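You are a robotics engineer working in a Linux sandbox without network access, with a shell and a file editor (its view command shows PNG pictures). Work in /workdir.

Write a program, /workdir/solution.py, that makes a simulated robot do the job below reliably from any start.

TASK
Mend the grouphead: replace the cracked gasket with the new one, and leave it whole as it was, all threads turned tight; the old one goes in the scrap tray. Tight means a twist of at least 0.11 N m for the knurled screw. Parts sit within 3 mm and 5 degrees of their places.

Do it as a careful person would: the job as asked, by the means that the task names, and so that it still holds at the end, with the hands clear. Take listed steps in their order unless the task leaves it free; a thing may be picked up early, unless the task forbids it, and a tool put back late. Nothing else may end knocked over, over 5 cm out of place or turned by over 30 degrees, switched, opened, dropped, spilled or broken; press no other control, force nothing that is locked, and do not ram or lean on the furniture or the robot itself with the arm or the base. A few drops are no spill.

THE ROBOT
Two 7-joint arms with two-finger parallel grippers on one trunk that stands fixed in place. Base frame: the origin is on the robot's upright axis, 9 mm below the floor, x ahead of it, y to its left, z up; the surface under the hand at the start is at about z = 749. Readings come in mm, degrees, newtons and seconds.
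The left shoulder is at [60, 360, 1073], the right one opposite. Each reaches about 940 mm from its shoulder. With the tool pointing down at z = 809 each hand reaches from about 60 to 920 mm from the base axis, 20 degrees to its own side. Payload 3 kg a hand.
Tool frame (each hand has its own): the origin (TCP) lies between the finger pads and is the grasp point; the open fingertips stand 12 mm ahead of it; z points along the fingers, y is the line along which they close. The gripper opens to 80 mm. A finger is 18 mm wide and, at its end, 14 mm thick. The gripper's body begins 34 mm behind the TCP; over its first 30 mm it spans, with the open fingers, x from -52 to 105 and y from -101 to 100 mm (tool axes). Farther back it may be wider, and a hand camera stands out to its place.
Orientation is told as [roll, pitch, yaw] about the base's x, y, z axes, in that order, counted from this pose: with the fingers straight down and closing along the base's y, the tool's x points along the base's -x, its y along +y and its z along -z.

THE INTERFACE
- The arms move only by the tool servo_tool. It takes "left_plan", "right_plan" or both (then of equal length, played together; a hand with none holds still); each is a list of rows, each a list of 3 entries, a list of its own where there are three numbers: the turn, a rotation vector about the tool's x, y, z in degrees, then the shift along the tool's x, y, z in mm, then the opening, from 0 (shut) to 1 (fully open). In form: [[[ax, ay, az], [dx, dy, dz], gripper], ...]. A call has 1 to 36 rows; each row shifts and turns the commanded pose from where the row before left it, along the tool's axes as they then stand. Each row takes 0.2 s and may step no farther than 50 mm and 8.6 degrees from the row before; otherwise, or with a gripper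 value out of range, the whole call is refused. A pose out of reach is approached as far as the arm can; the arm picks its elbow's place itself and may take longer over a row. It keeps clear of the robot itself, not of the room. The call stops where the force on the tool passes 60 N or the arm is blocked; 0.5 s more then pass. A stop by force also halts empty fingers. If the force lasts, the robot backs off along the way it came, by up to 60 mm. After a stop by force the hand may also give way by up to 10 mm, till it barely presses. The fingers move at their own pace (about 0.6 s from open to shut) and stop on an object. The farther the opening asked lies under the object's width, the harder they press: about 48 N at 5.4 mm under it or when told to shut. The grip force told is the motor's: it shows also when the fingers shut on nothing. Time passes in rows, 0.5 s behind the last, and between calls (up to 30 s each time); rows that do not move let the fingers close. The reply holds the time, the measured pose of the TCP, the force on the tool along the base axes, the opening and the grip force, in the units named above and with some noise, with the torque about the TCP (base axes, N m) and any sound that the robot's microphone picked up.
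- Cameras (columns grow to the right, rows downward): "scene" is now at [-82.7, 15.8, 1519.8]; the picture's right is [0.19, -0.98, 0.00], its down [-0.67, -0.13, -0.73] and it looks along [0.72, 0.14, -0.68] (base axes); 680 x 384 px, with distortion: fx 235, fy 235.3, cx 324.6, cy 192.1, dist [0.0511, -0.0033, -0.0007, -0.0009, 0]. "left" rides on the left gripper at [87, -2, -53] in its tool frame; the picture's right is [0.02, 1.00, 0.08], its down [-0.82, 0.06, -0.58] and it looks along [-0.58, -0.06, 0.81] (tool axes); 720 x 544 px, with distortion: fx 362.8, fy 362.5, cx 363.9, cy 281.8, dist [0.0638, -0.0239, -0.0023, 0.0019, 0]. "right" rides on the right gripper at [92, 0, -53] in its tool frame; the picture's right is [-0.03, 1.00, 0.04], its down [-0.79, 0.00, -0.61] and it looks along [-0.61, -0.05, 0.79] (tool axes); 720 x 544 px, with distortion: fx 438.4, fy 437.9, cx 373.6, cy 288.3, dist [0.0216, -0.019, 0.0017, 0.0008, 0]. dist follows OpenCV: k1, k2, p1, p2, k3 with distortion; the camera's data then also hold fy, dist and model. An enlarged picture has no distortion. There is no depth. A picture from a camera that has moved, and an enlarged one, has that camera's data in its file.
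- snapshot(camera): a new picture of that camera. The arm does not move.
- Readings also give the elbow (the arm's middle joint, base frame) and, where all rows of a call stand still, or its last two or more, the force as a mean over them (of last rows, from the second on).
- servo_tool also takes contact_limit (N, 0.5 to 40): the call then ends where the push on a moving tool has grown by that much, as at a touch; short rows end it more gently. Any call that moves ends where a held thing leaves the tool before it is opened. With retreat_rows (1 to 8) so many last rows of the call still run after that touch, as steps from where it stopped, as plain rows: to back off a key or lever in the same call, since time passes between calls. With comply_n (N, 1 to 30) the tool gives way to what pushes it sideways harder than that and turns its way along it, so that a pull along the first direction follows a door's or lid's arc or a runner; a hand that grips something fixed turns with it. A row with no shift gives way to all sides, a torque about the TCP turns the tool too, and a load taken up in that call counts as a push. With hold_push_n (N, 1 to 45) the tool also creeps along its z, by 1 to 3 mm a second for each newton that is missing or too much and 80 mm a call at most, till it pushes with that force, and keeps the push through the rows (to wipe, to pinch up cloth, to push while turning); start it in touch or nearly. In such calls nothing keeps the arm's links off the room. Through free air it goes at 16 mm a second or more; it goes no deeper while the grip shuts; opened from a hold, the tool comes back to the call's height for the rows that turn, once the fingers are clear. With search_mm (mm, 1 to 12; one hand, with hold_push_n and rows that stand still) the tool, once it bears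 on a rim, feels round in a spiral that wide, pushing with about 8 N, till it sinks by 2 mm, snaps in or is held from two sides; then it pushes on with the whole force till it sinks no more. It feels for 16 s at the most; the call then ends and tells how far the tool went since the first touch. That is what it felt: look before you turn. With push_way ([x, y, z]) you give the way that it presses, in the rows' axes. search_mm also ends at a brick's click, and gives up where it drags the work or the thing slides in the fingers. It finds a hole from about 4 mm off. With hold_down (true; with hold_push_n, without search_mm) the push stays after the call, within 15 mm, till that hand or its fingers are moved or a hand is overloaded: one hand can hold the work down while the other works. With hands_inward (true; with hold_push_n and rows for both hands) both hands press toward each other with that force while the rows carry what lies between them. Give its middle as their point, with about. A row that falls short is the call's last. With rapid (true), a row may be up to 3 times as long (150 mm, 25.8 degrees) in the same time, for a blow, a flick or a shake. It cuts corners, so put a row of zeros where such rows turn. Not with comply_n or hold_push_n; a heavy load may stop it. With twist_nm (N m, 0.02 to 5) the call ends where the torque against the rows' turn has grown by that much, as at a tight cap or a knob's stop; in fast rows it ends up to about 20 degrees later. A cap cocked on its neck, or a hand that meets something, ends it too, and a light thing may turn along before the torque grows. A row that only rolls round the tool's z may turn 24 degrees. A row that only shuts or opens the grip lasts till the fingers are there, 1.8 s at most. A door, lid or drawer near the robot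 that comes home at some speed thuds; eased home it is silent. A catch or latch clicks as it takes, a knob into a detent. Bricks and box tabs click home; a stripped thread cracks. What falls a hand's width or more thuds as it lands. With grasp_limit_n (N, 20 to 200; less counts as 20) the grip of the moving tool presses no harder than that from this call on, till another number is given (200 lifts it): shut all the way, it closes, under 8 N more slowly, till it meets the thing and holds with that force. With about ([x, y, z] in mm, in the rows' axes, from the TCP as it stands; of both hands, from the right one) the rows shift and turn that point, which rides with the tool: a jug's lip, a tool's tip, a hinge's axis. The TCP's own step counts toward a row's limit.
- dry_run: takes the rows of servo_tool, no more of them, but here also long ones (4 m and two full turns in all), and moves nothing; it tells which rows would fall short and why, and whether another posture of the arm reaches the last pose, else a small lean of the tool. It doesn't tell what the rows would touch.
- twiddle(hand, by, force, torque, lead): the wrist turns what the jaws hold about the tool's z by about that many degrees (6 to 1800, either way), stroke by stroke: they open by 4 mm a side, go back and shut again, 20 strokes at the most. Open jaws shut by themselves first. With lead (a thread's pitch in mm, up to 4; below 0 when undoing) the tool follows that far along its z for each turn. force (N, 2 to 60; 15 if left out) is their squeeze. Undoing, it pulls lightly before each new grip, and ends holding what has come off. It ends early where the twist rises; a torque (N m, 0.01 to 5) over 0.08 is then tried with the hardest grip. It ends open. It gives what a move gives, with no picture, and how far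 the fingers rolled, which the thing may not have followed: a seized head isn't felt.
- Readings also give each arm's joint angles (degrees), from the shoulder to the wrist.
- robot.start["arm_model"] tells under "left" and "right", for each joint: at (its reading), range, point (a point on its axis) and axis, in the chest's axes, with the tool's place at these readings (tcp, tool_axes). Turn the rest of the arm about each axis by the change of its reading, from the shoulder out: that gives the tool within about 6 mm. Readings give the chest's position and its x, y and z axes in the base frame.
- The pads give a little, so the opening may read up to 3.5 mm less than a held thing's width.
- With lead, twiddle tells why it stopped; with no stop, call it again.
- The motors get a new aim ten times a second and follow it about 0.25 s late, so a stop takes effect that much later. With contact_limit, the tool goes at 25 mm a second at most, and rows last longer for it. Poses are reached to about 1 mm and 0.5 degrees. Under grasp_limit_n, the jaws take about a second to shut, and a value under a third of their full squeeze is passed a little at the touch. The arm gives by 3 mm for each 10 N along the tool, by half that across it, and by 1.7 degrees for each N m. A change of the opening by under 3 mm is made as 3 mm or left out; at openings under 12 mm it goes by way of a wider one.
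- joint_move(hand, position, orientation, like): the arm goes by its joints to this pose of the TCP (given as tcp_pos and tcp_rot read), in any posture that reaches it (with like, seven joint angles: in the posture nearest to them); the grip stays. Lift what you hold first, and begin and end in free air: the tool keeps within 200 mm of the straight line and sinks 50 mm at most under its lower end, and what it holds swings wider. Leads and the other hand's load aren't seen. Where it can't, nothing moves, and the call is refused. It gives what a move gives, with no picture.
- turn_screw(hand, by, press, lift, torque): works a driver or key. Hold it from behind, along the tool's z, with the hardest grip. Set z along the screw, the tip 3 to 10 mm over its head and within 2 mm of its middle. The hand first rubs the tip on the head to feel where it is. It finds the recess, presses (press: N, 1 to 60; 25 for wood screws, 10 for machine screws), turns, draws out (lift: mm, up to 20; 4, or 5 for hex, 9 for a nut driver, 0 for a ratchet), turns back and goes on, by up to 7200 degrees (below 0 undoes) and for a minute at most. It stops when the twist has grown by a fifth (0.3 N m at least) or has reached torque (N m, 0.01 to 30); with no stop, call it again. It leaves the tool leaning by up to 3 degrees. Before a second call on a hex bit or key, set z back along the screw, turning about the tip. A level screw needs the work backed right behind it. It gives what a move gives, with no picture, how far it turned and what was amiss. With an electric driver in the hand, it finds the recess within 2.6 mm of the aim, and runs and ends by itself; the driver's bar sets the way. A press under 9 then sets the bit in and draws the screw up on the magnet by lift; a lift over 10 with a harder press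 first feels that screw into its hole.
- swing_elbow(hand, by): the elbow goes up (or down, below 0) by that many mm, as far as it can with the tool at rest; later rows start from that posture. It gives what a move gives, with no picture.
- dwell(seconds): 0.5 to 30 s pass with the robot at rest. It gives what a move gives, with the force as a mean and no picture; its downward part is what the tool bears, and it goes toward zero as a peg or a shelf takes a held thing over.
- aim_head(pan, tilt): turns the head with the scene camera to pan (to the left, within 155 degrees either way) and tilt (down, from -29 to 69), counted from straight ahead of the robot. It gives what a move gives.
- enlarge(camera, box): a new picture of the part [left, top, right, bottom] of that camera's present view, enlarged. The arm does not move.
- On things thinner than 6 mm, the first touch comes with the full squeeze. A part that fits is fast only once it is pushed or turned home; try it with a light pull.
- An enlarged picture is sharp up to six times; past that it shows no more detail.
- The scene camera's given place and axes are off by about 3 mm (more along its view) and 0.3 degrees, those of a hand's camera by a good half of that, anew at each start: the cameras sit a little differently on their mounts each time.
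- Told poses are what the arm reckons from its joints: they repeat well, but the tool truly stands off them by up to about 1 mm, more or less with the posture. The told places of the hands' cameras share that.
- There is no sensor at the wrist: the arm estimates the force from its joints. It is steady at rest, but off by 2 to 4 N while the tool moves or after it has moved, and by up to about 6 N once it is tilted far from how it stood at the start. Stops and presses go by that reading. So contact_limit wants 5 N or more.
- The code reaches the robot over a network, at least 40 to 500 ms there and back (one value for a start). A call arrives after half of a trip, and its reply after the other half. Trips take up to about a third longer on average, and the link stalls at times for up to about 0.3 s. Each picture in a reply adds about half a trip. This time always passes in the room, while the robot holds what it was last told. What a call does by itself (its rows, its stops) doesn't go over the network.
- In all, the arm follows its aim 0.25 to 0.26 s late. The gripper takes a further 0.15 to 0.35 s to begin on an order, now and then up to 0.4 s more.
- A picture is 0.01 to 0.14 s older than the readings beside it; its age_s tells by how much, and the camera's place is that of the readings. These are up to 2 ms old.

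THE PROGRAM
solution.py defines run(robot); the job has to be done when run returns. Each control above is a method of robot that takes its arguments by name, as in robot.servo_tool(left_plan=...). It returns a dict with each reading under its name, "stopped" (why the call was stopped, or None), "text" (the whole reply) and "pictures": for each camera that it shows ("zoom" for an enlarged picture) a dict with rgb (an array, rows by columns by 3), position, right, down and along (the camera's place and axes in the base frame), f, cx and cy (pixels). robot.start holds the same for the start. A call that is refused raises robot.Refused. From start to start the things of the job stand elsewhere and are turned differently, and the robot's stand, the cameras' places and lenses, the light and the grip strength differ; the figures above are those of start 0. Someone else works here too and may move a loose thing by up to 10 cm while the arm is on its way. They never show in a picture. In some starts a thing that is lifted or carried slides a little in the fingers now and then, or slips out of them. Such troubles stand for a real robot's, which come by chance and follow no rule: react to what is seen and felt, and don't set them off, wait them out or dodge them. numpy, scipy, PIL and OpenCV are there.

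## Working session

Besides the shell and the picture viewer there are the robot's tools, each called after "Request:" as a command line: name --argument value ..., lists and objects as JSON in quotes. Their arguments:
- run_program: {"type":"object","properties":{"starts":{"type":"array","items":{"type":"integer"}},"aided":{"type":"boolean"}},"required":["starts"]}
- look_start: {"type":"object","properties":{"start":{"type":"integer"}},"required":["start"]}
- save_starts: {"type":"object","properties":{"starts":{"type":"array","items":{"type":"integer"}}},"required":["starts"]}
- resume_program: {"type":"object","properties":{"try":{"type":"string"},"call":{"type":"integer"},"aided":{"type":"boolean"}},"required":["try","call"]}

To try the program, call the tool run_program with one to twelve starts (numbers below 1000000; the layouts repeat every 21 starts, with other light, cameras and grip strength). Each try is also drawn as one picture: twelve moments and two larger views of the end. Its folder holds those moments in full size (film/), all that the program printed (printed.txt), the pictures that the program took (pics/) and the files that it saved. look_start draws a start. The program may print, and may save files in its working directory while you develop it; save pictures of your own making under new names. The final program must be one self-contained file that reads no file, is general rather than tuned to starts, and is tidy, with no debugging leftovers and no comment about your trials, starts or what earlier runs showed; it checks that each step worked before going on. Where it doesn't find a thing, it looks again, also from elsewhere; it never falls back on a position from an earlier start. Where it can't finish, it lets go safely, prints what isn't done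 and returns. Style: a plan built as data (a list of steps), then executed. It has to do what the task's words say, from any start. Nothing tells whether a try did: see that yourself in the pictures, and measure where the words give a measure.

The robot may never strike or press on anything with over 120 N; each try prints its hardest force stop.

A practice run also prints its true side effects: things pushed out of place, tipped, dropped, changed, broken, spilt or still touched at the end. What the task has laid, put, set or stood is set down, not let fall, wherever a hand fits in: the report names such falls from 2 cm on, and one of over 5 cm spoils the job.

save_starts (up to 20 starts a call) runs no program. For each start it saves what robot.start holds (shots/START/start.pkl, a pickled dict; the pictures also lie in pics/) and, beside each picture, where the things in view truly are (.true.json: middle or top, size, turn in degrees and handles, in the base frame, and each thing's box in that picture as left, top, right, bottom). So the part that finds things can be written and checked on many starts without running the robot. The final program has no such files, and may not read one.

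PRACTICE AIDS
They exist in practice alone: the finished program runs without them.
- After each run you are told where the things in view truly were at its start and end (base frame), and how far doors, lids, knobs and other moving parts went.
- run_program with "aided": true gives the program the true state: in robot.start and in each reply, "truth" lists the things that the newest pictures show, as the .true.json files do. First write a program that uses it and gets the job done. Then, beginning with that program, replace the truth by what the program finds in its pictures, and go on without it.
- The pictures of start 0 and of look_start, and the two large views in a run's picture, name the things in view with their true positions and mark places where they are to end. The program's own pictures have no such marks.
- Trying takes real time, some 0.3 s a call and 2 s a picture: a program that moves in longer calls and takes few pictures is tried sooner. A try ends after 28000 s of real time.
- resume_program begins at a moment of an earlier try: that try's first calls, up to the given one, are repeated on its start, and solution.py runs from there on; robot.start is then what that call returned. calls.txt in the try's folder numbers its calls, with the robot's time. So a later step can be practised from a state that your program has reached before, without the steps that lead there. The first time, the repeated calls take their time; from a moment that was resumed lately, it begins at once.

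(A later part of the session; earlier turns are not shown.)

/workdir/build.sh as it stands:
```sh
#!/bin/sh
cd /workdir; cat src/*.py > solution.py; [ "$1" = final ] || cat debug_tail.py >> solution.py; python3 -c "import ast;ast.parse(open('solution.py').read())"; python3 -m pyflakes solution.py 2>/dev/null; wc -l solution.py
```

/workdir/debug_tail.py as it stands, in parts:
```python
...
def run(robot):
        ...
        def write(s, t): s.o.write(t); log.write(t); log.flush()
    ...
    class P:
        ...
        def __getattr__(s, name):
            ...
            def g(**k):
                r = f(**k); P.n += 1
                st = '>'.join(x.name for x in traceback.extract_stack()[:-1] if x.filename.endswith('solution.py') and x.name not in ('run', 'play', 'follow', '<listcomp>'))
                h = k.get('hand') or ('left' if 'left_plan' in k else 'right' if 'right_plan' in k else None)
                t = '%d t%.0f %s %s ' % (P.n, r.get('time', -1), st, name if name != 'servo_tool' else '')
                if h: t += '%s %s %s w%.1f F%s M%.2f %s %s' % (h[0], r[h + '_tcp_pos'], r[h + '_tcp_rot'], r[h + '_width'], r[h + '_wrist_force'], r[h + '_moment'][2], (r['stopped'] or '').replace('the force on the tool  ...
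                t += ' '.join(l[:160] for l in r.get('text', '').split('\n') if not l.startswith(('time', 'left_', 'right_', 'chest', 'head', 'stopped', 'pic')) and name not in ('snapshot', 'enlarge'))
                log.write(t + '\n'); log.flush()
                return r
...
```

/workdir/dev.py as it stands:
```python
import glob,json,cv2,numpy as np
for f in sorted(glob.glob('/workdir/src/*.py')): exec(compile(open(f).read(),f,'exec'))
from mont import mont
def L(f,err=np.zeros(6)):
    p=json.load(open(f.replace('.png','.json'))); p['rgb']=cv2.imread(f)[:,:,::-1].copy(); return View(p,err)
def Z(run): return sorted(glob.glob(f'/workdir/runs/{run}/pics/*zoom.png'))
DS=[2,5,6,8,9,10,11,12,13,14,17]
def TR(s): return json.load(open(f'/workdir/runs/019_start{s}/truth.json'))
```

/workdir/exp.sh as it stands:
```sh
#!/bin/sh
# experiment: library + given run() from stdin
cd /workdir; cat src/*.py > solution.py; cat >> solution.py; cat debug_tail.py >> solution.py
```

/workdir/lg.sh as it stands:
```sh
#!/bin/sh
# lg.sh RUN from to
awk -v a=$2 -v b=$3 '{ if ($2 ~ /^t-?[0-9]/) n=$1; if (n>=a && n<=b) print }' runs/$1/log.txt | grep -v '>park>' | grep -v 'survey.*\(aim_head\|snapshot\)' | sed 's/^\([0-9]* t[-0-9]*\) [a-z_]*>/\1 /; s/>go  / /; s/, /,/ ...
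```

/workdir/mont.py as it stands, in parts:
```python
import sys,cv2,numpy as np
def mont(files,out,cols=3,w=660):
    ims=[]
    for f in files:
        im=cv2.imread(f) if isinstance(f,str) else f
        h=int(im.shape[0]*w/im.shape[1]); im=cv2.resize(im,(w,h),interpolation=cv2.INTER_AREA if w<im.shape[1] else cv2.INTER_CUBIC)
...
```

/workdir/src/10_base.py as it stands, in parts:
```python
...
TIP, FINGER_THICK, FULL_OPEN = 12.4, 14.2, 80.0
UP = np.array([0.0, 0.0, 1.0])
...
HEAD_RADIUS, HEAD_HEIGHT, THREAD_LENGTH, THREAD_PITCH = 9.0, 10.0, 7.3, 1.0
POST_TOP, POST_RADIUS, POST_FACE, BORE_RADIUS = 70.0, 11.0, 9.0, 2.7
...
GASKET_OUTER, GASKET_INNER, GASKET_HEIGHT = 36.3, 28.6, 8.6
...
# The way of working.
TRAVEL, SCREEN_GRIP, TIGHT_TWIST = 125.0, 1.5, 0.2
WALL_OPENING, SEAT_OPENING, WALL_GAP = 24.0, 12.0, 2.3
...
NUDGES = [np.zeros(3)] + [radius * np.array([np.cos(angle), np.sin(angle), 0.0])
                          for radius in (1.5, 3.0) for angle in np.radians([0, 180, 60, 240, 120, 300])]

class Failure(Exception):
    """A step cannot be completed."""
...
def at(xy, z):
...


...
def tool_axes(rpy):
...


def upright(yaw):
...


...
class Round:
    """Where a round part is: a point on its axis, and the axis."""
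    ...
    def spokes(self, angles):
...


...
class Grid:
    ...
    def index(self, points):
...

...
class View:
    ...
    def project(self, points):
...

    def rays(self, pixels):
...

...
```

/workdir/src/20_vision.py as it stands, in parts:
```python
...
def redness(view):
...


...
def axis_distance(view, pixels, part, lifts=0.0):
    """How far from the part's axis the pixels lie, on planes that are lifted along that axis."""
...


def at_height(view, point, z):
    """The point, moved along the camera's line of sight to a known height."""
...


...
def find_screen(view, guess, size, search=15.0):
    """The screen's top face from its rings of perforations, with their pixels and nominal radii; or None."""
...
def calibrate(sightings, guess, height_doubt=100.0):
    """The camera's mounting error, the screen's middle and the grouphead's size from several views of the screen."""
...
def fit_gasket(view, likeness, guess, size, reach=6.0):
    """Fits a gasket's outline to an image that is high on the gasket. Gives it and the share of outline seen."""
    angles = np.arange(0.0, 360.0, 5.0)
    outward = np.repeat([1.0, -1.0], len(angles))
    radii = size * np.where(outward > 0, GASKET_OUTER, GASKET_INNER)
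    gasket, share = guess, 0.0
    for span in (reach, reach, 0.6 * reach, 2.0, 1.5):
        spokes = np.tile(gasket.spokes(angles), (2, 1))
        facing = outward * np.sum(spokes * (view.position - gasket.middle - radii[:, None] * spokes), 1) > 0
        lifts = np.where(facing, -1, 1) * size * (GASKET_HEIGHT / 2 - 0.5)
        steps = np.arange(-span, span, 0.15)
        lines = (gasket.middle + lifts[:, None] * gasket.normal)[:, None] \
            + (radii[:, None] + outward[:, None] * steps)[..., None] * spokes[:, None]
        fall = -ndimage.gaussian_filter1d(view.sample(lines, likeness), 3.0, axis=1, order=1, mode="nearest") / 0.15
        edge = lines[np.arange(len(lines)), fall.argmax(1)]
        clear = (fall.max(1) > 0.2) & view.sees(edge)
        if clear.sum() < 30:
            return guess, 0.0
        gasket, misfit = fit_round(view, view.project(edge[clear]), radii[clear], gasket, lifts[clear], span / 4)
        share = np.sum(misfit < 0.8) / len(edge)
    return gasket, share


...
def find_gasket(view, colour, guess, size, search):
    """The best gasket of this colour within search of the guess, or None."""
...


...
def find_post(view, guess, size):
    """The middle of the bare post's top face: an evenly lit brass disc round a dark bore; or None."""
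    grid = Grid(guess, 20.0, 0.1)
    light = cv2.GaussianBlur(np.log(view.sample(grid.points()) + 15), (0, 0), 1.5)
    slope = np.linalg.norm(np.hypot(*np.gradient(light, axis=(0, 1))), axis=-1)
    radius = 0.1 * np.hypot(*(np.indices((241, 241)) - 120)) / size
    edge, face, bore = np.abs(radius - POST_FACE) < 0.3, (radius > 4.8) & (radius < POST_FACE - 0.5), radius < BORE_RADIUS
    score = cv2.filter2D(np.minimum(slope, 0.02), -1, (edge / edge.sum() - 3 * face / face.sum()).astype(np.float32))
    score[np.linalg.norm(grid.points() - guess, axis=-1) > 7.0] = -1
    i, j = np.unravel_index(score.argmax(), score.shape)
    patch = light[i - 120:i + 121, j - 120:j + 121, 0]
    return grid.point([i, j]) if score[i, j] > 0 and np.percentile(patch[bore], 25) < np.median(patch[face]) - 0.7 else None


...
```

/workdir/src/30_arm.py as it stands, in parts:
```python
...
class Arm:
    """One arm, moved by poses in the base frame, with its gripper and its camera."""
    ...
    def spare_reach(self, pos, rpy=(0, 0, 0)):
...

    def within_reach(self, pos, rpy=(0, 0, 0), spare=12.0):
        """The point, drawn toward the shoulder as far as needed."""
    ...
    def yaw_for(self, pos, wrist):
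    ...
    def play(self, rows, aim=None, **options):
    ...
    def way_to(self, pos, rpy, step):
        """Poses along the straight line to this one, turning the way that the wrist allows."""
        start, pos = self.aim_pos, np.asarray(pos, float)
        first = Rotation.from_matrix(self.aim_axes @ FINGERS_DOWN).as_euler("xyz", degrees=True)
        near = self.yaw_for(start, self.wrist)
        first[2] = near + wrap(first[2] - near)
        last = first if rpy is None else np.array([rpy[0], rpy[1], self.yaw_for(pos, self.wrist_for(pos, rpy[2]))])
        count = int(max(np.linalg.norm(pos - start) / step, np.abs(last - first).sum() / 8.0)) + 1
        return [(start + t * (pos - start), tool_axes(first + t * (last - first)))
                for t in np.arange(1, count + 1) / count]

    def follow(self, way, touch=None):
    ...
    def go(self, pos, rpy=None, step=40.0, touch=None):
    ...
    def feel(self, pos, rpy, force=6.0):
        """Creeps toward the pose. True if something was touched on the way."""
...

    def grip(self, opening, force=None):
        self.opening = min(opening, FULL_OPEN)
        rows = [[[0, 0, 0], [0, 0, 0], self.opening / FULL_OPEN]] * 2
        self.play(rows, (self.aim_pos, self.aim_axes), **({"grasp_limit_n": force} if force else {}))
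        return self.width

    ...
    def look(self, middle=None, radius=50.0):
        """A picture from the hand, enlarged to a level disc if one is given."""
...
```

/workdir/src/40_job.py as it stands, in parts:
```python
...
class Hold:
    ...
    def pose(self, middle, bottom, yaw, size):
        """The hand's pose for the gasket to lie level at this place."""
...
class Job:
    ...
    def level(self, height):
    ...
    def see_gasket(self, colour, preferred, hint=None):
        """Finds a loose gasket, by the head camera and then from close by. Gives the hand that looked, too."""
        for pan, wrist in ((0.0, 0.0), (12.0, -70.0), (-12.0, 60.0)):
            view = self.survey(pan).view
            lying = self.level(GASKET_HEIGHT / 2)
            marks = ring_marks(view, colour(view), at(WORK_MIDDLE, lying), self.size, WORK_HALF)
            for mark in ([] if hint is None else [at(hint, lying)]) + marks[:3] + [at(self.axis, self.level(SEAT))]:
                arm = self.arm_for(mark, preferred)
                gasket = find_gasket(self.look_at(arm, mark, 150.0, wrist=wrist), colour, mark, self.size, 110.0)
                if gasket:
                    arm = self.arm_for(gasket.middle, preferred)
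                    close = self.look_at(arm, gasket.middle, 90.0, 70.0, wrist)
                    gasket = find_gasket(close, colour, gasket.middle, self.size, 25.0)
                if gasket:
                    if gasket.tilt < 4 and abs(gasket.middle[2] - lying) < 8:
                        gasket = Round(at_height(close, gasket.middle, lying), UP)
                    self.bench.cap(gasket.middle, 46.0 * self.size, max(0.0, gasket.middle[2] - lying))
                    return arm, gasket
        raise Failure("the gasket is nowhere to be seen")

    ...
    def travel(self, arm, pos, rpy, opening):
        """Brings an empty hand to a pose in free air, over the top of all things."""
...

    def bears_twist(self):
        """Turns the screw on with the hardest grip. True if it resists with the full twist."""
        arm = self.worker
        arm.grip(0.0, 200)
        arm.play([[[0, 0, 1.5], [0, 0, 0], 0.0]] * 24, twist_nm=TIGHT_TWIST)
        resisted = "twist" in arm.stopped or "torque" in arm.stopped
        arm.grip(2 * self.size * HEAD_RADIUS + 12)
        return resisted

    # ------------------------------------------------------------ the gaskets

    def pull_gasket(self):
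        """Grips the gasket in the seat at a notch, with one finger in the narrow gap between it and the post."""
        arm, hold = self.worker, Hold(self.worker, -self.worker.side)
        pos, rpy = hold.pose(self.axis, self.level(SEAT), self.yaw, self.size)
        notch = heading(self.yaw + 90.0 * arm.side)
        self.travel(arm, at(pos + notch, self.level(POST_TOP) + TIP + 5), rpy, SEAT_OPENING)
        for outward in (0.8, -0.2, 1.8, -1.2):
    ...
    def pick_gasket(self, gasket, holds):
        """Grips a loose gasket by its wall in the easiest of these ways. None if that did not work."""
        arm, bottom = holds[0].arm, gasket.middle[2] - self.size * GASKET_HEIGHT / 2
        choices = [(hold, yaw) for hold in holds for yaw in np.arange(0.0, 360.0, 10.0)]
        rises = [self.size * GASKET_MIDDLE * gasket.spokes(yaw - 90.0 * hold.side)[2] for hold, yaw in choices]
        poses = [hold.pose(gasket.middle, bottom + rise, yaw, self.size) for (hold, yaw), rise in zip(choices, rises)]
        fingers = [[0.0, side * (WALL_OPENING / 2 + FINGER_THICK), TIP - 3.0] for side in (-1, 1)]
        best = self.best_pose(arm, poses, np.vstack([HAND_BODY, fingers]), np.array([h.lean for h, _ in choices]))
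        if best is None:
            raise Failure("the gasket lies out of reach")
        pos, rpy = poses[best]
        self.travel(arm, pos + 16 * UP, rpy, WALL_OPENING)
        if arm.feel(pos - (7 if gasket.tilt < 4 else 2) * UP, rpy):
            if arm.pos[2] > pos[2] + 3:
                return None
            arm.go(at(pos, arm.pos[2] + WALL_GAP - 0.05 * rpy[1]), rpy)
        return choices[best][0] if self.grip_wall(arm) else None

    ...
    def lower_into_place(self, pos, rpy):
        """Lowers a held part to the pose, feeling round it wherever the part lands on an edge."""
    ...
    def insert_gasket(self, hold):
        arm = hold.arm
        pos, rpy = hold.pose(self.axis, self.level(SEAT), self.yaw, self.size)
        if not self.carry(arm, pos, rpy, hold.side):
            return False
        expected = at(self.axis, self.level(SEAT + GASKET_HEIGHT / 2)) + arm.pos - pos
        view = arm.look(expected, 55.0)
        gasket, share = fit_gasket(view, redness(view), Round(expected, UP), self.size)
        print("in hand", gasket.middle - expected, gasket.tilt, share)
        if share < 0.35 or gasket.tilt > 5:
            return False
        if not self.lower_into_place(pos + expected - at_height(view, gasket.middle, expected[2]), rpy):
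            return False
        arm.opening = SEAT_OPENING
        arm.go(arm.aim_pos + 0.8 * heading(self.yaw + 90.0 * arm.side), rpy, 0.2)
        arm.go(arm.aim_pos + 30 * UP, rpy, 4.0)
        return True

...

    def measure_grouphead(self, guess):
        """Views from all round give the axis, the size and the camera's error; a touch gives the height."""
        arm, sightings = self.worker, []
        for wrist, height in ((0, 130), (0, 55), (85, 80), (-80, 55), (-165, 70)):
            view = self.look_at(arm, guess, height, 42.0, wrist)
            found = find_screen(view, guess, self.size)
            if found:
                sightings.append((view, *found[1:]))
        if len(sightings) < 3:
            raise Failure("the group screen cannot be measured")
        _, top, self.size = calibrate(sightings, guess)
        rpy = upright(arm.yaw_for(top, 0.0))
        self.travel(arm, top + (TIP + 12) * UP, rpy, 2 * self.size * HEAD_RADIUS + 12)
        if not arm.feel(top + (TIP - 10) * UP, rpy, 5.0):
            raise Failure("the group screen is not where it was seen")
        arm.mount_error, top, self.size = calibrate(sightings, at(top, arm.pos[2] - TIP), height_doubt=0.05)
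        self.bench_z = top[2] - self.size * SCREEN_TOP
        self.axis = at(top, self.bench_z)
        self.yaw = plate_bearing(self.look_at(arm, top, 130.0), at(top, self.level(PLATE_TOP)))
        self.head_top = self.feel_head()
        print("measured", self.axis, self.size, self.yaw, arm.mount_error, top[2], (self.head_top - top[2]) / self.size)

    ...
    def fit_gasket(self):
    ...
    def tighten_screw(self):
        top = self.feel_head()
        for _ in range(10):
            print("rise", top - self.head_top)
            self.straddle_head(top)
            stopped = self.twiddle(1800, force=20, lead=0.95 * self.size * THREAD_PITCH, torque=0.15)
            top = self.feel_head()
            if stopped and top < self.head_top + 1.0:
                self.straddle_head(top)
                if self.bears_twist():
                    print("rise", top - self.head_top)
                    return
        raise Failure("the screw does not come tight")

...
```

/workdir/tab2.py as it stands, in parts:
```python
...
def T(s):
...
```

```bash
cd /workdir && sed -i "s/'stopped', 'pic'))/'stopped', 'pic', 'left joints', 'right joints'))/" debug_tail.py; ./lg.sh 022_start1 143 160 150 | grep -v look_at; ./lg.sh 022_start6 95 263 130 | grep -v 'look_at\|travel' | sed 's/ \(left\|right\) joints.*//' ; ./exp.sh <<'E'

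def run(robot):
    a=Arm(robot,'right'); p=a.pos.copy(); rpy=a.rpy*[0,0,1]
    def turn(d,**k):
        y=a.rpy[2]; n=max(1,int(abs(d)/1.5)); a.play([[[0,0,d/n],[0,0,0],a.opening/80]]*n+[[[0,0,0],[0,0,0],a.opening/80]]*2*(not k),**k); return '%.1f:%.2f%s'%(a.rpy[2],a.twist,'*' if a.stopped else '')
    print('free',[turn(3) for _ in range(6)])
    for t in (.04,.07,.1,.13):
        turn(-20); print('free',t,turn(20,twist_nm=t))
    a.go(p,rpy); a.grip(0,200); print(a.width,a.twist,robot.dwell(seconds=.5)['right_finger_force'])
    print('held',[turn(1.5) for _ in range(8)],[turn(4.5) for _ in range(12)])
    a.grip(30)
E
```

```text
144 t442 pick_gasket>travel l [690.7,54.4,854.0] [0.0,-0.2,-40.2] w79.9 F[-0.8,-1.3,1.0] M-0.13  left joints allow a turn about the tool's z of: [220.
145 t446 pick_gasket>travel>grip  l [690.9,54.6,854.0] [-0.1,-0.1,-40.1] w23.1 F[-0.3,0.5,-0.1] M0.11  left joints allow a turn about the tool's z of:
146 t448 pick_gasket>travel l [692.3,55.5,766.5] [-0.1,-0.1,-40.1] w23.1 F[-0.3,0.0,-0.3] M-0.05  left joints allow a turn about the tool's z of: [220
147 t451 pick_gasket>feel l [691.6,54.9,748.9] [0.0,0.0,-40.1] w23.1 F[-1.3,-1.1,1.3] M0.15 row 16: TOUCH left joints allow a turn about the tool's z 
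148 t452 pick_gasket l [691.7,54.7,751.0] [-0.1,-0.1,-40.1] w23.1 F[0.0,-0.1,0.3] M0.20  left joints allow a turn about the tool's z of: [220.0,-160.0
149 t454 pick_gasket>grip_wall>grip  l [691.7,54.7,750.9] [-0.1,0.0,-40.1] w7.1 F[-0.1,0.0,0.3] M0.19  left joints allow a turn about the tool's z of:
150 t456 insert_gasket>carry l [691.4,55.2,775.2] [-0.1,-0.1,-40.1] w7.1 F[-0.7,-0.4,-1.1] M-0.05  left joints allow a turn about the tool's z of: [22
151 t458 insert_gasket>carry  l [804.7,198.6,822.2] [0.0,-0.2,6.5] w7.1 F[-0.7,0.2,-0.3] M-0.10  left joints allow a turn about the tool's z of: [230.
152 t-1 insert_gasket>look>enlarged enlarge 
in hand [0.84 1.1  1.5 ] 0.38439427053548136 0.8055555555555556
153 t460 insert_gasket>lower_into_place l [802.5,198.0,823.1] [0.1,-0.3,6.4] w7.1 F[-0.7,0.0,-0.5] M-0.09  left joints allow a turn about the tool's z
154 t463 insert_gasket>lower_into_place>feel l [802.5,199.1,809.8] [0.1,-0.2,6.4] w7.1 F[-0.9,-0.6,0.2] M0.04 row 13: TOUCH left joints allow a turn a
155 t464 insert_gasket>lower_into_place l [802.4,198.8,812.7] [0.2,0.3,6.8] w7.1 F[-0.7,0.1,-0.4] M-0.08  left joints allow a turn about the tool's z 
156 t465 insert_gasket>lower_into_place l [803.5,197.7,812.7] [0.2,0.3,6.9] w7.1 F[-0.8,-0.8,0.0] M0.02  left joints allow a turn about the tool's z o
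157 t468 insert_gasket>lower_into_place>feel l [804.3,198.3,804.7] [-0.2,0.3,6.5] w7.1 F[0.0,0.1,-0.3] M0.18 row 9: TOUCH left joints allow a turn abo
158 t469 insert_gasket>lower_into_place l [804.3,198.1,807.7] [0.3,-0.2,6.5] w7.1 F[-0.3,0.0,-1.1] M-0.02  left joints allow a turn about the tool's z
159 t470 insert_gasket>lower_into_place l [803.8,198.3,808.0] [0.3,-0.7,6.9] w7.1 F[8.9,-0.2,-0.9] M0.07  left joints allow a turn about the tool's z 
160 t472 insert_gasket>lower_into_place>feel l [803.5,198.3,807.7] [0.0,-0.7,7.1] w7.1 F[0.3,-0.1,-0.7] M-0.01 row 4: TOUCH left joints allow a turn a
dark share 0.36585365853658536
Done: take out the cracked gasket.
103 t-1 see_tray>survey>enlarged enlarge 
in tray None None
110 t-1 see_gasket>survey>enlarged enlarge 
118 t337 pick_gasket>feel l [645.8,46.7,756.2] [-0.2,0.0,-20.3] w24.5 F[-1.2,-0.3,-0.8] M0.09 
119 t339 pick_gasket>grip_wall>grip  l [645.9,47.0,756.2] [-0.1,0.1,-20.1] w8.6 F[-1.5,-0.7,-1.1] M0.12 
120 t340 lay_in_tray>lay_gasket>carry l [645.8,46.6,775.6] [0.0,0.1,-20.1] w8.6 F[1.2,-1.1,-2.4] M-0.01 
121 t343 lay_in_tray>lay_gasket>carry  l [755.2,220.4,794.8] [0.0,-0.2,30.6] w8.1 F[0.7,-1.2,-1.6] M0.06 
122 t345 lay_in_tray>lay_gasket>set_down l [755.9,220.5,768.5] [0.0,-0.2,30.6] w8.1 F[2.3,-0.4,0.8] M0.09 
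123 t347 lay_in_tray>lay_gasket>set_down>feel l [756.0,220.6,759.9] [0.0,-0.1,30.6] w8.1 F[-0.2,-2.7,3.2] M0.11 
124 t349 lay_between_hands>lay_gasket>carry l [755.2,220.8,795.2] [0.1,0.0,30.6] w8.1 F[0.7,0.1,-1.1] M0.05 
125 t351 lay_between_hands>lay_gasket>carry  l [608.7,148.5,775.0] [0.0,0.2,20.0] w8.1 F[0.1,1.3,-1.7] M0.12 
126 t353 lay_between_hands>lay_gasket>set_down l [608.2,148.0,765.6] [0.0,0.2,20.1] w8.1 F[3.0,-0.1,-0.5] M0.13 
127 t355 lay_between_hands>lay_gasket>set_down>feel l [608.0,148.1,755.9] [0.0,0.2,20.1] w8.1 F[-0.8,0.6,-0.6] M0.19 row 8: TOUCH 
128 t356 lay_between_hands>lay_gasket>let_go>grip  l [608.0,148.1,755.9] [0.0,0.2,20.1] w16.0 F[-0.7,0.6,-0.9] M0.20 
129 t358 lay_between_hands>lay_gasket>let_go l [608.3,148.2,780.7] [0.0,0.2,20.0] w16.0 F[-0.4,-0.9,-2.1] M-0.03 
134 t-1 see_tray>survey>enlarged enlarge 
in tray None None
142 t-1 see_gasket>survey>enlarged enlarge 
150 t390 pick_gasket>feel l [601.0,88.4,756.1] [-0.1,-0.3,-29.9] w23.6 F[-0.8,-0.3,-0.9] M0.18 row 16: TOUCH
151 t391 pick_gasket l [600.1,89.3,758.3] [0.1,0.3,-29.9] w23.6 F[1.2,0.1,-0.6] M0.11 
152 t393 pick_gasket>grip_wall>grip  l [600.1,89.0,758.5] [0.1,0.3,-29.9] w7.7 F[1.1,0.1,-0.4] M0.13 
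153 t394 lay_in_tray>lay_gasket>carry l [600.1,89.1,774.3] [0.1,0.3,-29.9] w7.7 F[0.5,0.2,-1.3] M0.21 
154 t397 lay_in_tray>lay_gasket>carry  l [746.0,178.7,794.6] [0.0,0.1,-59.3] w7.7 F[0.7,-1.1,-1.0] M0.07 
155 t399 lay_in_tray>lay_gasket>set_down l [746.4,178.5,769.8] [0.1,0.0,-59.2] w7.7 F[2.2,0.0,-2.3] M0.19 
156 t401 lay_in_tray>lay_gasket>set_down>feel l [746.6,178.6,762.7] [0.2,0.1,-59.2] w7.7 F[0.5,0.1,-0.7] M0.22 row 8: TOUCH left j
157 t403 lay_in_tray>lay_gasket>let_go>grip  l [745.9,178.4,762.5] [0.2,0.0,-59.2] w15.7 F[1.3,-0.4,-2.7] M0.11 
158 t404 lay_in_tray>lay_gasket>let_go l [745.8,178.7,787.3] [0.2,0.1,-59.2] w15.7 F[1.8,-1.5,-1.7] M0.07 
163 t-1 see_tray>survey>enlarged enlarge 
in tray Round(middle=array([775.34,198.19,750.52]),normal=array([-0.01, 0.  , 1.  ])) 48.36317148770084
Done: put the cracked gasket in the scrap tray.
177 t-1 see_gasket>survey>enlarged enlarge 
185 t457 pick_gasket>feel r [834.3,-210.2,757.2] [-0.1,0.0,40.0] w23.9 F[1.4,0.8,1.7] M0.14 row 16: TOUCH
186 t458 pick_gasket r [835.2,-209.9,759.4] [-0.1,0.0,39.9] w23.9 F[0.6,0.8,0.6] M0.07 
187 t460 pick_gasket>grip_wall>grip  r [835.3,-209.7,759.7] [0.5,0.0,39.9] w8.5 F[1.0,1.2,2.2] M0.05 
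188 t461 insert_gasket>carry r [835.5,-209.9,810.1] [0.5,0.1,39.9] w8.5 F[0.2,1.4,-0.5] M-0.07 
189 t464 insert_gasket>carry  r [793.7,-68.4,839.2] [0.0,-0.1,0.2] w8.5 F[1.5,-0.1,0.5] M0.05 
190 t-1 insert_gasket>look>enlarged enlarge 
in hand [ 0.21 -0.08 -0.62] 0.38791576003309114 0.7986111111111112
191 t465 insert_gasket>lower_into_place r [794.6,-68.3,839.1] [0.0,0.0,-0.2] w8.5 F[0.2,0.1,1.7] M0.08 
192 t468 insert_gasket>lower_into_place>feel r [794.2,-67.8,824.9] [0.2,-0.3,0.0] w8.5 F[0.7,1.6,2.5] M0.19 row 14: TOUCH right jo
193 t469 insert_gasket>lower_into_place r [794.4,-67.8,827.7] [0.1,0.3,0.0] w8.5 F[-1.0,1.1,0.6] M0.09 
194 t470 insert_gasket>lower_into_place r [795.5,-68.2,827.5] [0.1,0.3,0.0] w8.5 F[-0.7,1.7,2.0] M0.13 
195 t472 insert_gasket>lower_into_place>feel r [795.7,-67.6,825.8] [0.0,0.0,0.0] w8.6 F[-0.1,0.6,1.9] M0.07 row 5: TOUCH right joi
196 t472 insert_gasket>lower_into_place r [795.8,-67.7,828.6] [0.0,0.0,0.0] w8.6 F[0.6,0.3,0.8] M0.00 
197 t473 insert_gasket>lower_into_place r [792.9,-67.9,828.4] [0.0,0.0,0.0] w8.6 F[2.4,0.9,-0.1] M0.04 
198 t477 insert_gasket>lower_into_place>feel r [792.7,-68.1,810.2] [0.1,0.0,0.1] w8.6 F[0.0,1.2,4.6] M0.13 
199 t478 insert_gasket r [793.6,-68.9,809.1] [0.2,0.0,0.0] w11.5 F[0.8,2.5,4.7] M0.12 
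200 t481 insert_gasket r [792.8,-68.8,836.9] [-0.3,0.1,0.0] w11.5 F[0.7,0.7,1.1] M-0.07 
red share 1.0
Done: fit the new gasket.
213 t-1 survey>enlarged enlarge 
screen Round(middle=array([ 639.55,-107.78, 760.58]),normal=array([ 0.,-0., 1.])) [ 640.   -108.    760.93]
221 t513 pick_screen r [639.0,-108.2,762.4] [-0.3,0.0,-0.1] w73.1 F[0.6,1.1,3.2] M0.18 
222 t515 pick_screen>grip  r [639.0,-108.3,762.5] [-0.3,0.0,0.3] w57.8 F[0.5,0.4,3.5] M0.18 
223 t517 carry r [639.3,-108.1,837.5] [-0.3,0.0,0.3] w57.8 F[0.9,0.6,-0.1] M0.07 
224 t520 carry  r [793.6,-34.1,839.3] [0.4,0.2,-0.3] w57.8 F[-1.4,0.4,0.4] M0.04 
225 t-1 look>enlarged enlarge 
in hand (array([ 0.48,-0.18,-0.03]),0.8308600581124405)
226 t521 lower_into_place r [793.5,-33.9,839.7] [0.3,0.1,-0.2] w57.8 F[-1.5,0.4,0.6] M0.05 
227 t525 lower_into_place>feel r [793.5,-33.1,822.8] [0.0,0.1,0.1] w57.8 F[-0.6,-0.3,3.6] M0.19 row 14: TOUCH
228 t526 let_go>grip  r [793.5,-33.2,822.8] [0.0,0.1,0.1] w71.8 F[-0.7,-0.5,3.5] M0.18 
229 t528 let_go r [793.4,-34.4,847.0] [0.0,0.1,0.1] w71.8 F[0.9,1.4,-0.6] M0.08 
screen placed (array([ 0.41, 0.1 ,-0.1 ]),0.1568887105858977)
Done: put back the screen with the screw.
237 t542 feel_head>feel r [793.1,-33.7,849.2] [0.0,-0.1,-0.1] w2.0 F[2.0,0.0,2.9] M0.14 row 8: TOUCH
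rise 5.400000000000091
240 t545 straddle_head r [792.9,-33.7,840.2] [0.0,-0.1,-0.1] w31.0 F[-0.7,1.3,2.8] M0.20 
241 t608 twiddle twiddle r [793.8,-33.1,838.4] [-0.8,0.4,-74.8] w28.8 F[-0.7,1.2,1.3] M0.11  fingers rolled: 980.0 strokes: 6
246 t619 feel_head>feel r [793.1,-33.3,846.4] [-0.3,-0.1,0.1] w3.8 F[0.7,0.2,2.5] M0.15 row 11: TOUCH
rise 2.6000000000000227
249 t623 straddle_head r [793.1,-33.8,837.0] [0.2,-0.1,0.1] w30.8 F[1.0,0.2,3.4] M0.28 
250 t693 twiddle twiddle r [793.3,-32.9,834.8] [0.1,-0.4,85.3] w28.6 F[1.2,1.6,0.8] M0.10 the twist at the wrist rose to the torqu
255 t703 feel_head>feel r [793.1,-33.5,843.7] [0.0,0.0,0.2] w3.1 F[2.3,1.5,3.4] M0.17 row 11: TOUCH
258 t707 straddle_head r [793.7,-33.7,834.6] [0.0,0.0,-0.3] w31.0 F[0.4,1.6,3.0] M0.14 
259 t708 bears_twist>grip  r [793.7,-33.5,834.6] [0.0,0.0,-0.3] w17.3 F[1.5,2.3,2.4] M0.07 
260 t710 bears_twist  r [793.7,-33.6,834.6] [0.0,0.0,-4.1] w17.3 F[-1.6,-0.7,3.9] M-0.12 row 4: the torque grew by the amount aske
261 t712 bears_twist>grip  r [793.7,-33.6,834.6] [0.0,0.0,-3.5] w31.1 F[0.1,0.6,2.0] M0.13 
rise -0.09999999999990905
Done: turn the screw tight.
Done: clear the hands.
```

Request:
resume_program --try "022_start6" --call 258

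```text
start 6: the program ran to its end; ended at 778 s after 40 calls; force stops 0; side effects: the hand isn't clear of bg screen; picture: runs/023_start6/film.png
truly, at the start (base frame, mm): new gasket middle [813.0, -184.0, 748.0], turned -122.0 degrees; group screen middle [793.0, -33.0, 812.0], turned -90.0 degrees; knurled screw middle [793.0, -33.0, 820.0], turned -90.0 degrees; cracked gasket middle [793.0, -33.0, 799.0], turned -90.0 degrees; scrap tray top [775.0, 194.0, 748.0], turned -104.0 degrees; screw holder middle [700.0, -205.0, 752.0], turned -137.0 degrees; scrap tray middle [775.0, 194.0, 757.0], turned -104.0 degrees
truly, at the end (base frame, mm): new gasket middle [793.0, -34.0, 799.0], turned -165.0 degrees; group screen middle [794.0, -33.0, 812.0], turned -88.0 degrees; knurled screw middle [793.0, -33.0, 820.0], turned -68.0 degrees; cracked gasket middle [777.0, 198.0, 752.0], turned -136.0 degrees; scrap tray top [775.0, 194.0, 748.0], turned -104.0 degrees; returned grouphead middle [820.0, -33.0, 785.0], turned -91.0 degrees; screw holder middle [700.0, -205.0, 752.0], turned -137.0 degrees; scrap tray middle [775.0, 194.0, 757.0], turned -104.0 degrees; leaflet middle [1052.0, -92.0, 871.0], turned -80.0 degrees
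free ['-3.1:0.07', '-6.1:0.08', '-9.2:0.11', '-12.1:0.15', '-15.0:0.13', '-18.2:0.12']
free 0.04 -8.3:0.18*
free 0.07 -3.2:0.11*
free 0.1 1.3:0.09*
free 0.13 1.4:0.01
17.3 0.08 64.3
held ['-1.6:0.29', '-3.0:0.19', '-4.6:0.19', '-6.1:0.24', '-7.3:0.18', '-9.1:0.29', '-10.3:0.34', '-11.9:0.22'] ['-16.4:0.34', '-20.8:0.53', '-25.2:0.43', '-30.0:0.32', '-34.3:0.47', '-39.3:0.25', '-43.8:0.08', '-48.0:0.11', '-52.3:0.25', '-56.6:0.61', '-61.6:0.39', '-65.8:0.41']
```

```bash
cd /workdir && cat >> dev.py <<'E'
import re
def PIC(run,call):
    "file of the picture taken in this call of the log"
    calls=[int(l.split()[0]) for l in open(f'/workdir/runs/{run}/log.txt') if re.match(r'\d+ t-1 ',l)]
    fs=[f for f in sorted(glob.glob(f'/workdir/runs/{run}/pics/*.png'),key=lambda f:int(f.split('/')[-1].split('_')[0]))][-len(calls):]
    return fs[calls.index(call)]
def MEAS(run):
    l=[l for l in open(f'/workdir/runs/{run}/log.txt') if l.startswith('measured')][0]
    v=[float(x) for x in re.findall(r'-?\d+\.?\d*(?:e-?\d+)?',l)]
    return np.array(v[:3]),v[3],v[4],np.array(v[5:11])
np.set_printoptions(precision=2,suppress=True,linewidth=200)
E
cat > /tmp/t4.py <<'E'
import sys; sys.path.insert(0,'/workdir')
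exec(open('/workdir/dev.py').read())
ims=[]
for run,call,z in (('022_start1',152,822.2),('022_start6',190,839.2)):
    c,s,yaw,e=MEAS(run); v=L(PIC(run,call),e); ex=at(c,z-TIP-2.3+s*4.3)
    g,sh=fit_gasket(v,redness(v),Round(ex,UP),s); print(PIC(run,call),g,at_height(v,g.middle,ex[2]),find_post(v,at(c,c[2]+s*70),s))
    im=cv2.resize(v.rgb[:,:,::-1].copy(),None,fx=2,fy=2)
    for r in (GASKET_OUTER,GASKET_INNER):
        for h in (-1,1):
            for p in v.project(g.middle+s*r*g.spokes(np.arange(0,360,3))+h*s*4.3*g.normal): cv2.circle(im,tuple(int(x) for x in p*2+.5),1,(0,255,0),-1)
    ims.append(im)
mont(ims,'/tmp/m.png',2,950)
E
python3 /tmp/t4.py
```

```text
/workdir/runs/022_start1/pics/173_zoom.png Round(middle=array([809.03, 169.23, 813.05]), normal=array([-0.01,  0.  ,  1.  ])) [811.34 168.78 811.56] None
/workdir/runs/022_start6/pics/213_zoom.png Round(middle=array([793.92, -34.22, 828.42]), normal=array([-0.  ,  0.01,  1.  ])) [793.04 -34.52 829.04] [793.98 -33.21 818.78]
```

View /tmp/m.png

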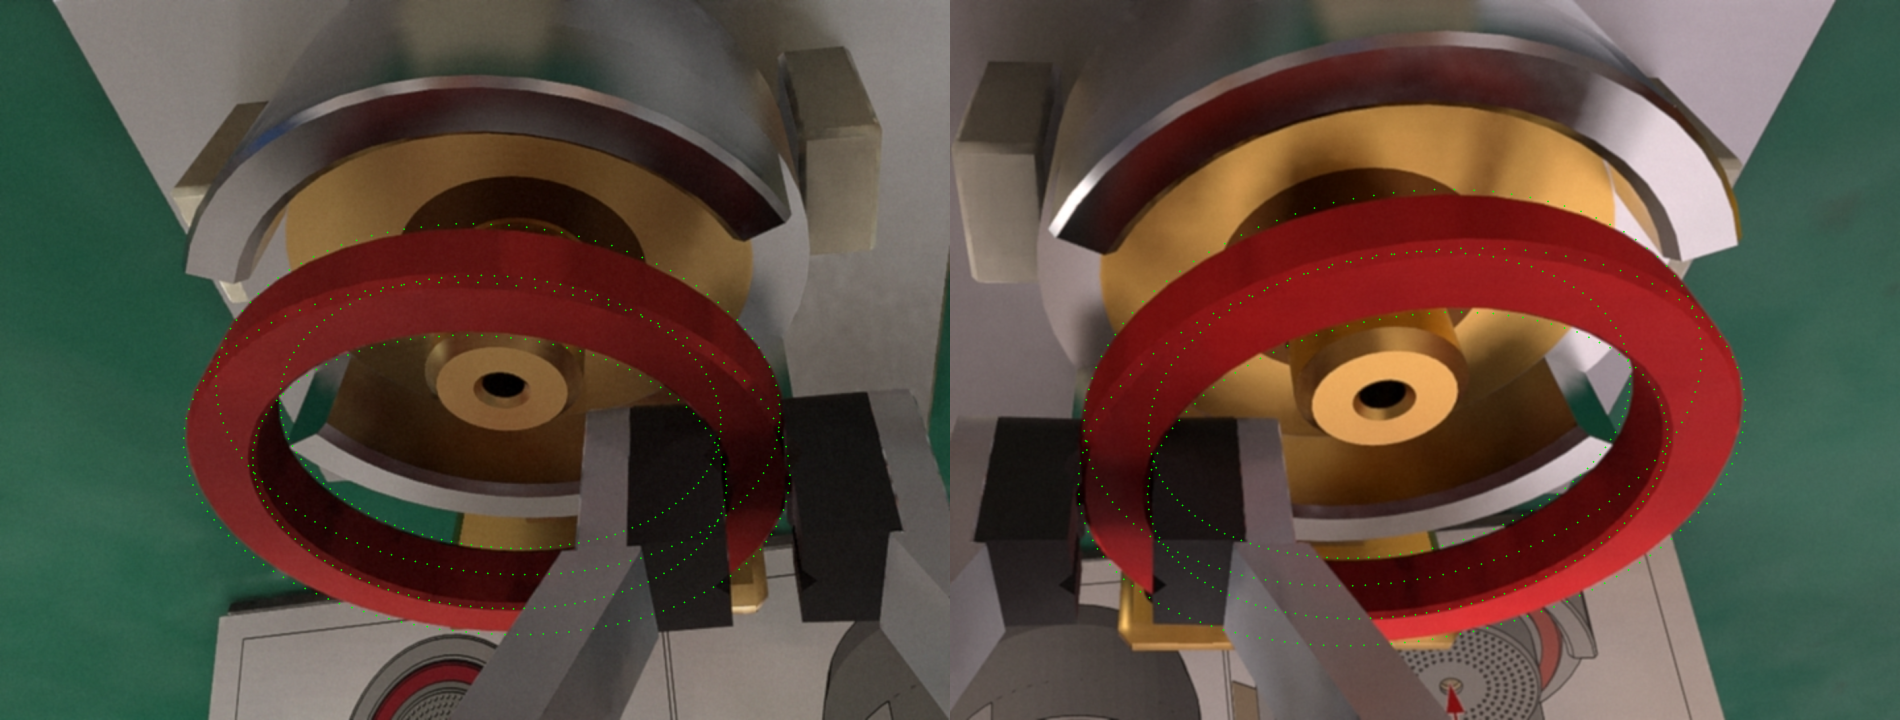

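```bash
cd /workdir
cat > /tmp/t5.py <<'E'
import sys; sys.path.insert(0,'/workdir')
exec(open('/workdir/dev.py').read())
import tab2
_fr=fit_round; last={}
def fit_round(view,pixels,radii,guess,lifts=0.,slack=.3):
    r=_fr(view,pixels,radii,guess,lifts,slack); last.update(p=pixels,r=radii,l=lifts,m=r[1]); return r
for run,call,z in (('022_start1',152,822.2),('022_start6',190,839.2),('022_start1',143,None),('022_start6',181,None)):
    c,s,yaw,e=MEAS(run); v=L(PIC(run,call),e); T=tab2.T(int(run[-1]))
    if z: ex=at(c,z-TIP-2.3+s*4.3); g,sh=fit_gasket(v,redness(v),Round(ex,UP),s)
    else:
        r=v.rays([360,272]); ex=v.position+r*(c[2]+4-v.position[2])/r[2]; g=find_gasket(v,redness,ex,s,30); g,sh=fit_gasket(v,redness(v),g,s)
    ok=last['m']<.8; out=last['r']>32*s
    def f(x):
        n=np.array([x[3]/30,x[4]/30,1]); n/=np.linalg.norm(n)
        return (axis_distance(v,last['p'],Round(g.middle+x[:3],n),np.sign(last['l'])*x[6]*s/2)-s*np.where(out,36.3,x[5]))[ok]
    r=optimize.least_squares(f,[0,0,0,0,0,28.6,8],loss='soft_l1',f_scale=.1); print(run,call,T['new gasket']['size'],T['cracked gasket']['size'],T['group screen']['size'],round(s,3),g.middle+r.x[:3]-ex,r.x,np.abs(r.fun).mean())
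E
python3 /tmp/t5.py | tail -4
```

```text
022_start1 152 [68.0, 67.0, 8.0] [68.0, 67.0, 8.0] [57.0, 57.0, 14.0] 0.945 [-0.42  1.22  1.44] [ 0.08 -0.02 -0.04 -0.15  0.1  28.72  7.69] 0.1281081563791222
022_start6 190 [77.0, 75.0, 9.0] [77.0, 75.0, 9.0] [64.0, 64.0, 16.0] 1.056 [ 0.72 -0.82 -0.76] [ 0.18  0.08 -0.14 -0.16  0.17 28.71  7.82] 0.14766792604007106
022_start1 143 [68.0, 67.0, 8.0] [68.0, 67.0, 8.0] [57.0, 57.0, 14.0] 0.945 [10.84 -7.81  1.7 ] [-0.43  0.22  0.81  0.15  0.02 27.96  6.58] 0.06419135413666861
022_start6 181 [77.0, 75.0, 9.0] [77.0, 75.0, 9.0] [64.0, 64.0, 16.0] 1.056 [13.31  4.76  2.2 ] [-0.26 -0.05  0.25  0.23  0.   27.84  6.89] 0.05965507370502015
```

```bash
cd /workdir && python3 - <<'E'
s=open('src/40_job.py').read()
a=s.index("    def measure_grouphead"); b=s.index("        self.bench_z = top[2]")
s=s[:a]+'''    def sight_screen(self, guess, stations):
        arm, sightings = self.worker, []
        for wrist, height in stations:
            pos = arm.within_reach(guess + height * UP, spare=4.0)
            self.travel(arm, pos, upright(arm.yaw_for(pos, wrist)), FULL_OPEN)
            view = arm.look(guess, 42.0)
            found = find_screen(view, guess, self.size)
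            if found:
                sightings.append((view, *found[1:]))
        if len(sightings) < 2:
            raise Failure("the group screen cannot be measured")
        return sightings

    def measure_grouphead(self, guess):
        """Views from all round give the axis, the size and the camera's error; a touch gives the height."""
        arm = self.worker
        sightings = self.sight_screen(guess, ((0, 130), (-80, 90), (-165, 60)))
        arm.mount_error, top, self.size = calibrate(sightings, guess)
        rpy = upright(arm.rpy[2])
        self.travel(arm, top + (TIP + 14) * UP, rpy, 2 * self.size * HEAD_RADIUS + 12)
        if not arm.feel(top + (TIP - 12) * UP, rpy, 5.0):
            raise Failure("the group screen is not where it was seen")
        top = at(top, arm.pos[2] - TIP)
        sightings += self.sight_screen(top, ((-165, 20), (-90, 20), (90, 20), (0, 20)))
        arm.mount_error, top, self.size = calibrate(sightings, top, height_doubt=0.05)
'''+s[b:]
a=s.index("    def bears_twist"); b=s.index("    # ------------------------------------------------------------ the gaskets")
s=s[:a]+'''    def turn_home(self):
        """Turns the screw on by small steps. Gives the twist borne, over what the wrist reads when turning freely."""
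        arm, readings = self.worker, []

        def step():
            arm.play([[[0, 0, 1.25], [0, 0, 0], arm.opening / FULL_OPEN]] * 2)
            return arm.twist

        free = np.mean([step() for _ in range(5)][2:])
        arm.grip(0.0)
        while len(readings) < 3 or len(readings) < 16 and np.mean(readings[-3:]) < TWIST_AIM:
            readings.append(step() - free)
        arm.grip(2 * self.size * HEAD_RADIUS + 12)
        print("twists", free, np.array(readings))
        return np.convolve(readings, np.ones(3) / 3, "valid").max()

'''+s[b:]
s=s.replace("if self.bears_twist():","if self.turn_home() > TWIST_LEAST:")
s=s.replace('''        if arm.feel(pos - (7 if gasket.tilt < 4 else 2) * UP, rpy):
            if arm.pos[2] > pos[2] + 3:
                return None
''','''        if arm.feel(pos - (10 if gasket.tilt < 6 else 2) * UP, rpy):
''')
s=s.replace('''                    if gasket.tilt < 4 and abs(gasket.middle[2] - lying) < 8:''','''                    print("gasket", arm.name, gasket.middle, gasket.middle[2] - lying, gasket.tilt)
                    if gasket.tilt < 6 and gasket.middle[2] < lying + 12:''')
s=s.replace('''        if not self.lower_into_place(pos + expected - at_height(view, gasket.middle, expected[2]), rpy):
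''','''        post = find_post(view, at(self.axis, self.level(POST_TOP)), self.size)
        miss = (self.axis if post is None else post) - at_height(view, gasket.middle, expected[2])
        print("post", post is not None and post - self.axis, "aim", at(arm.pos + miss, pos[2]) - pos)
        if not self.lower_into_place(at(arm.pos + miss, pos[2]), rpy):
''')
s=s.replace('''        arm = self.worker
        for shift in NUDGES:
            arm.go(at(pos + shift, arm.aim_pos[2]), rpy, 2.0)
            arm.feel(pos + shift - 3 * UP, rpy, 7.0)
            if arm.pos[2] < pos[2] + 1.5:
                return True
            arm.go(arm.pos + 3 * UP, rpy)
''','''        arm, above = self.worker, self.worker.aim_pos[2]
        for shift in NUDGES:
            arm.go(at(pos + shift, arm.aim_pos[2]), rpy, 2.0)
            arm.feel(pos + shift - 4 * UP, rpy, 7.0)
            print("lowered", shift[:2], arm.pos - pos)
            if arm.pos[2] < pos[2] + 1.5:
                return True
            arm.go(at(arm.pos, min(above, pos[2] + 20)), rpy, 5.0)
''')
open('src/40_job.py','w').write(s)
s=open('src/10_base.py').read()
s=s.replace("TRAVEL, SCREEN_GRIP, TIGHT_TWIST = 125.0, 1.5, 0.2","TRAVEL, SCREEN_GRIP, TWIST_AIM, TWIST_LEAST = 125.0, 1.5, 0.23, 0.15").replace("for radius in (1.5, 3.0)","for radius in (1.3, 2.6)")
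open('src/10_base.py','w').write(s)
s=open('src/30_arm.py').read()
s=s.replace("sum() / 8.0","sum() / 7.0")
s=s.replace('''        return [(start + t * (pos - start), tool_axes(first + t * (last - first)))
                for t in np.arange(1, count + 1) / count]
''','''        way = [(start + t * (pos - start), first + t * (last - first)) for t in np.arange(1, count + 1) / count]
        spare = min(self.spare_reach(start, first), self.spare_reach(pos, last), 10.0) - 1.0
        return [(self.within_reach(*pose, spare), tool_axes(pose[1])) for pose in way]
''')
s=s.replace("def grip(self, opening, force=None):","def grip(self, opening, force=200):").replace('''**({"grasp_limit_n": force} if force else {}))''','''grasp_limit_n=force)''')
open('src/30_arm.py','w').write(s)
s=open('src/20_vision.py').read()
s=s.replace("size * (GASKET_HEIGHT / 2 - 0.5)","size * (GASKET_HEIGHT / 2 - 0.3)").replace("edge / edge.sum() - 3 * face / face.sum()","edge / edge.sum() - 1.5 * face / face.sum()")
open('src/20_vision.py','w').write(s)
E
python3 /tmp/t4.py; ./build.sh
```

```text
/workdir/runs/022_start1/pics/173_zoom.png Round(middle=array([809.46, 169.14, 812.73]), normal=array([-0.01,  0.  ,  1.  ])) [811.26 168.8  811.56] [810.23 167.78 801.91]
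/workdir/runs/022_start6/pics/213_zoom.png Round(middle=array([794.23, -34.06, 828.13]), normal=array([-0.01,  0.  ,  1.  ])) [792.96 -34.51 829.04] [793.98 -33.21 818.78]
1104 solution.py
```

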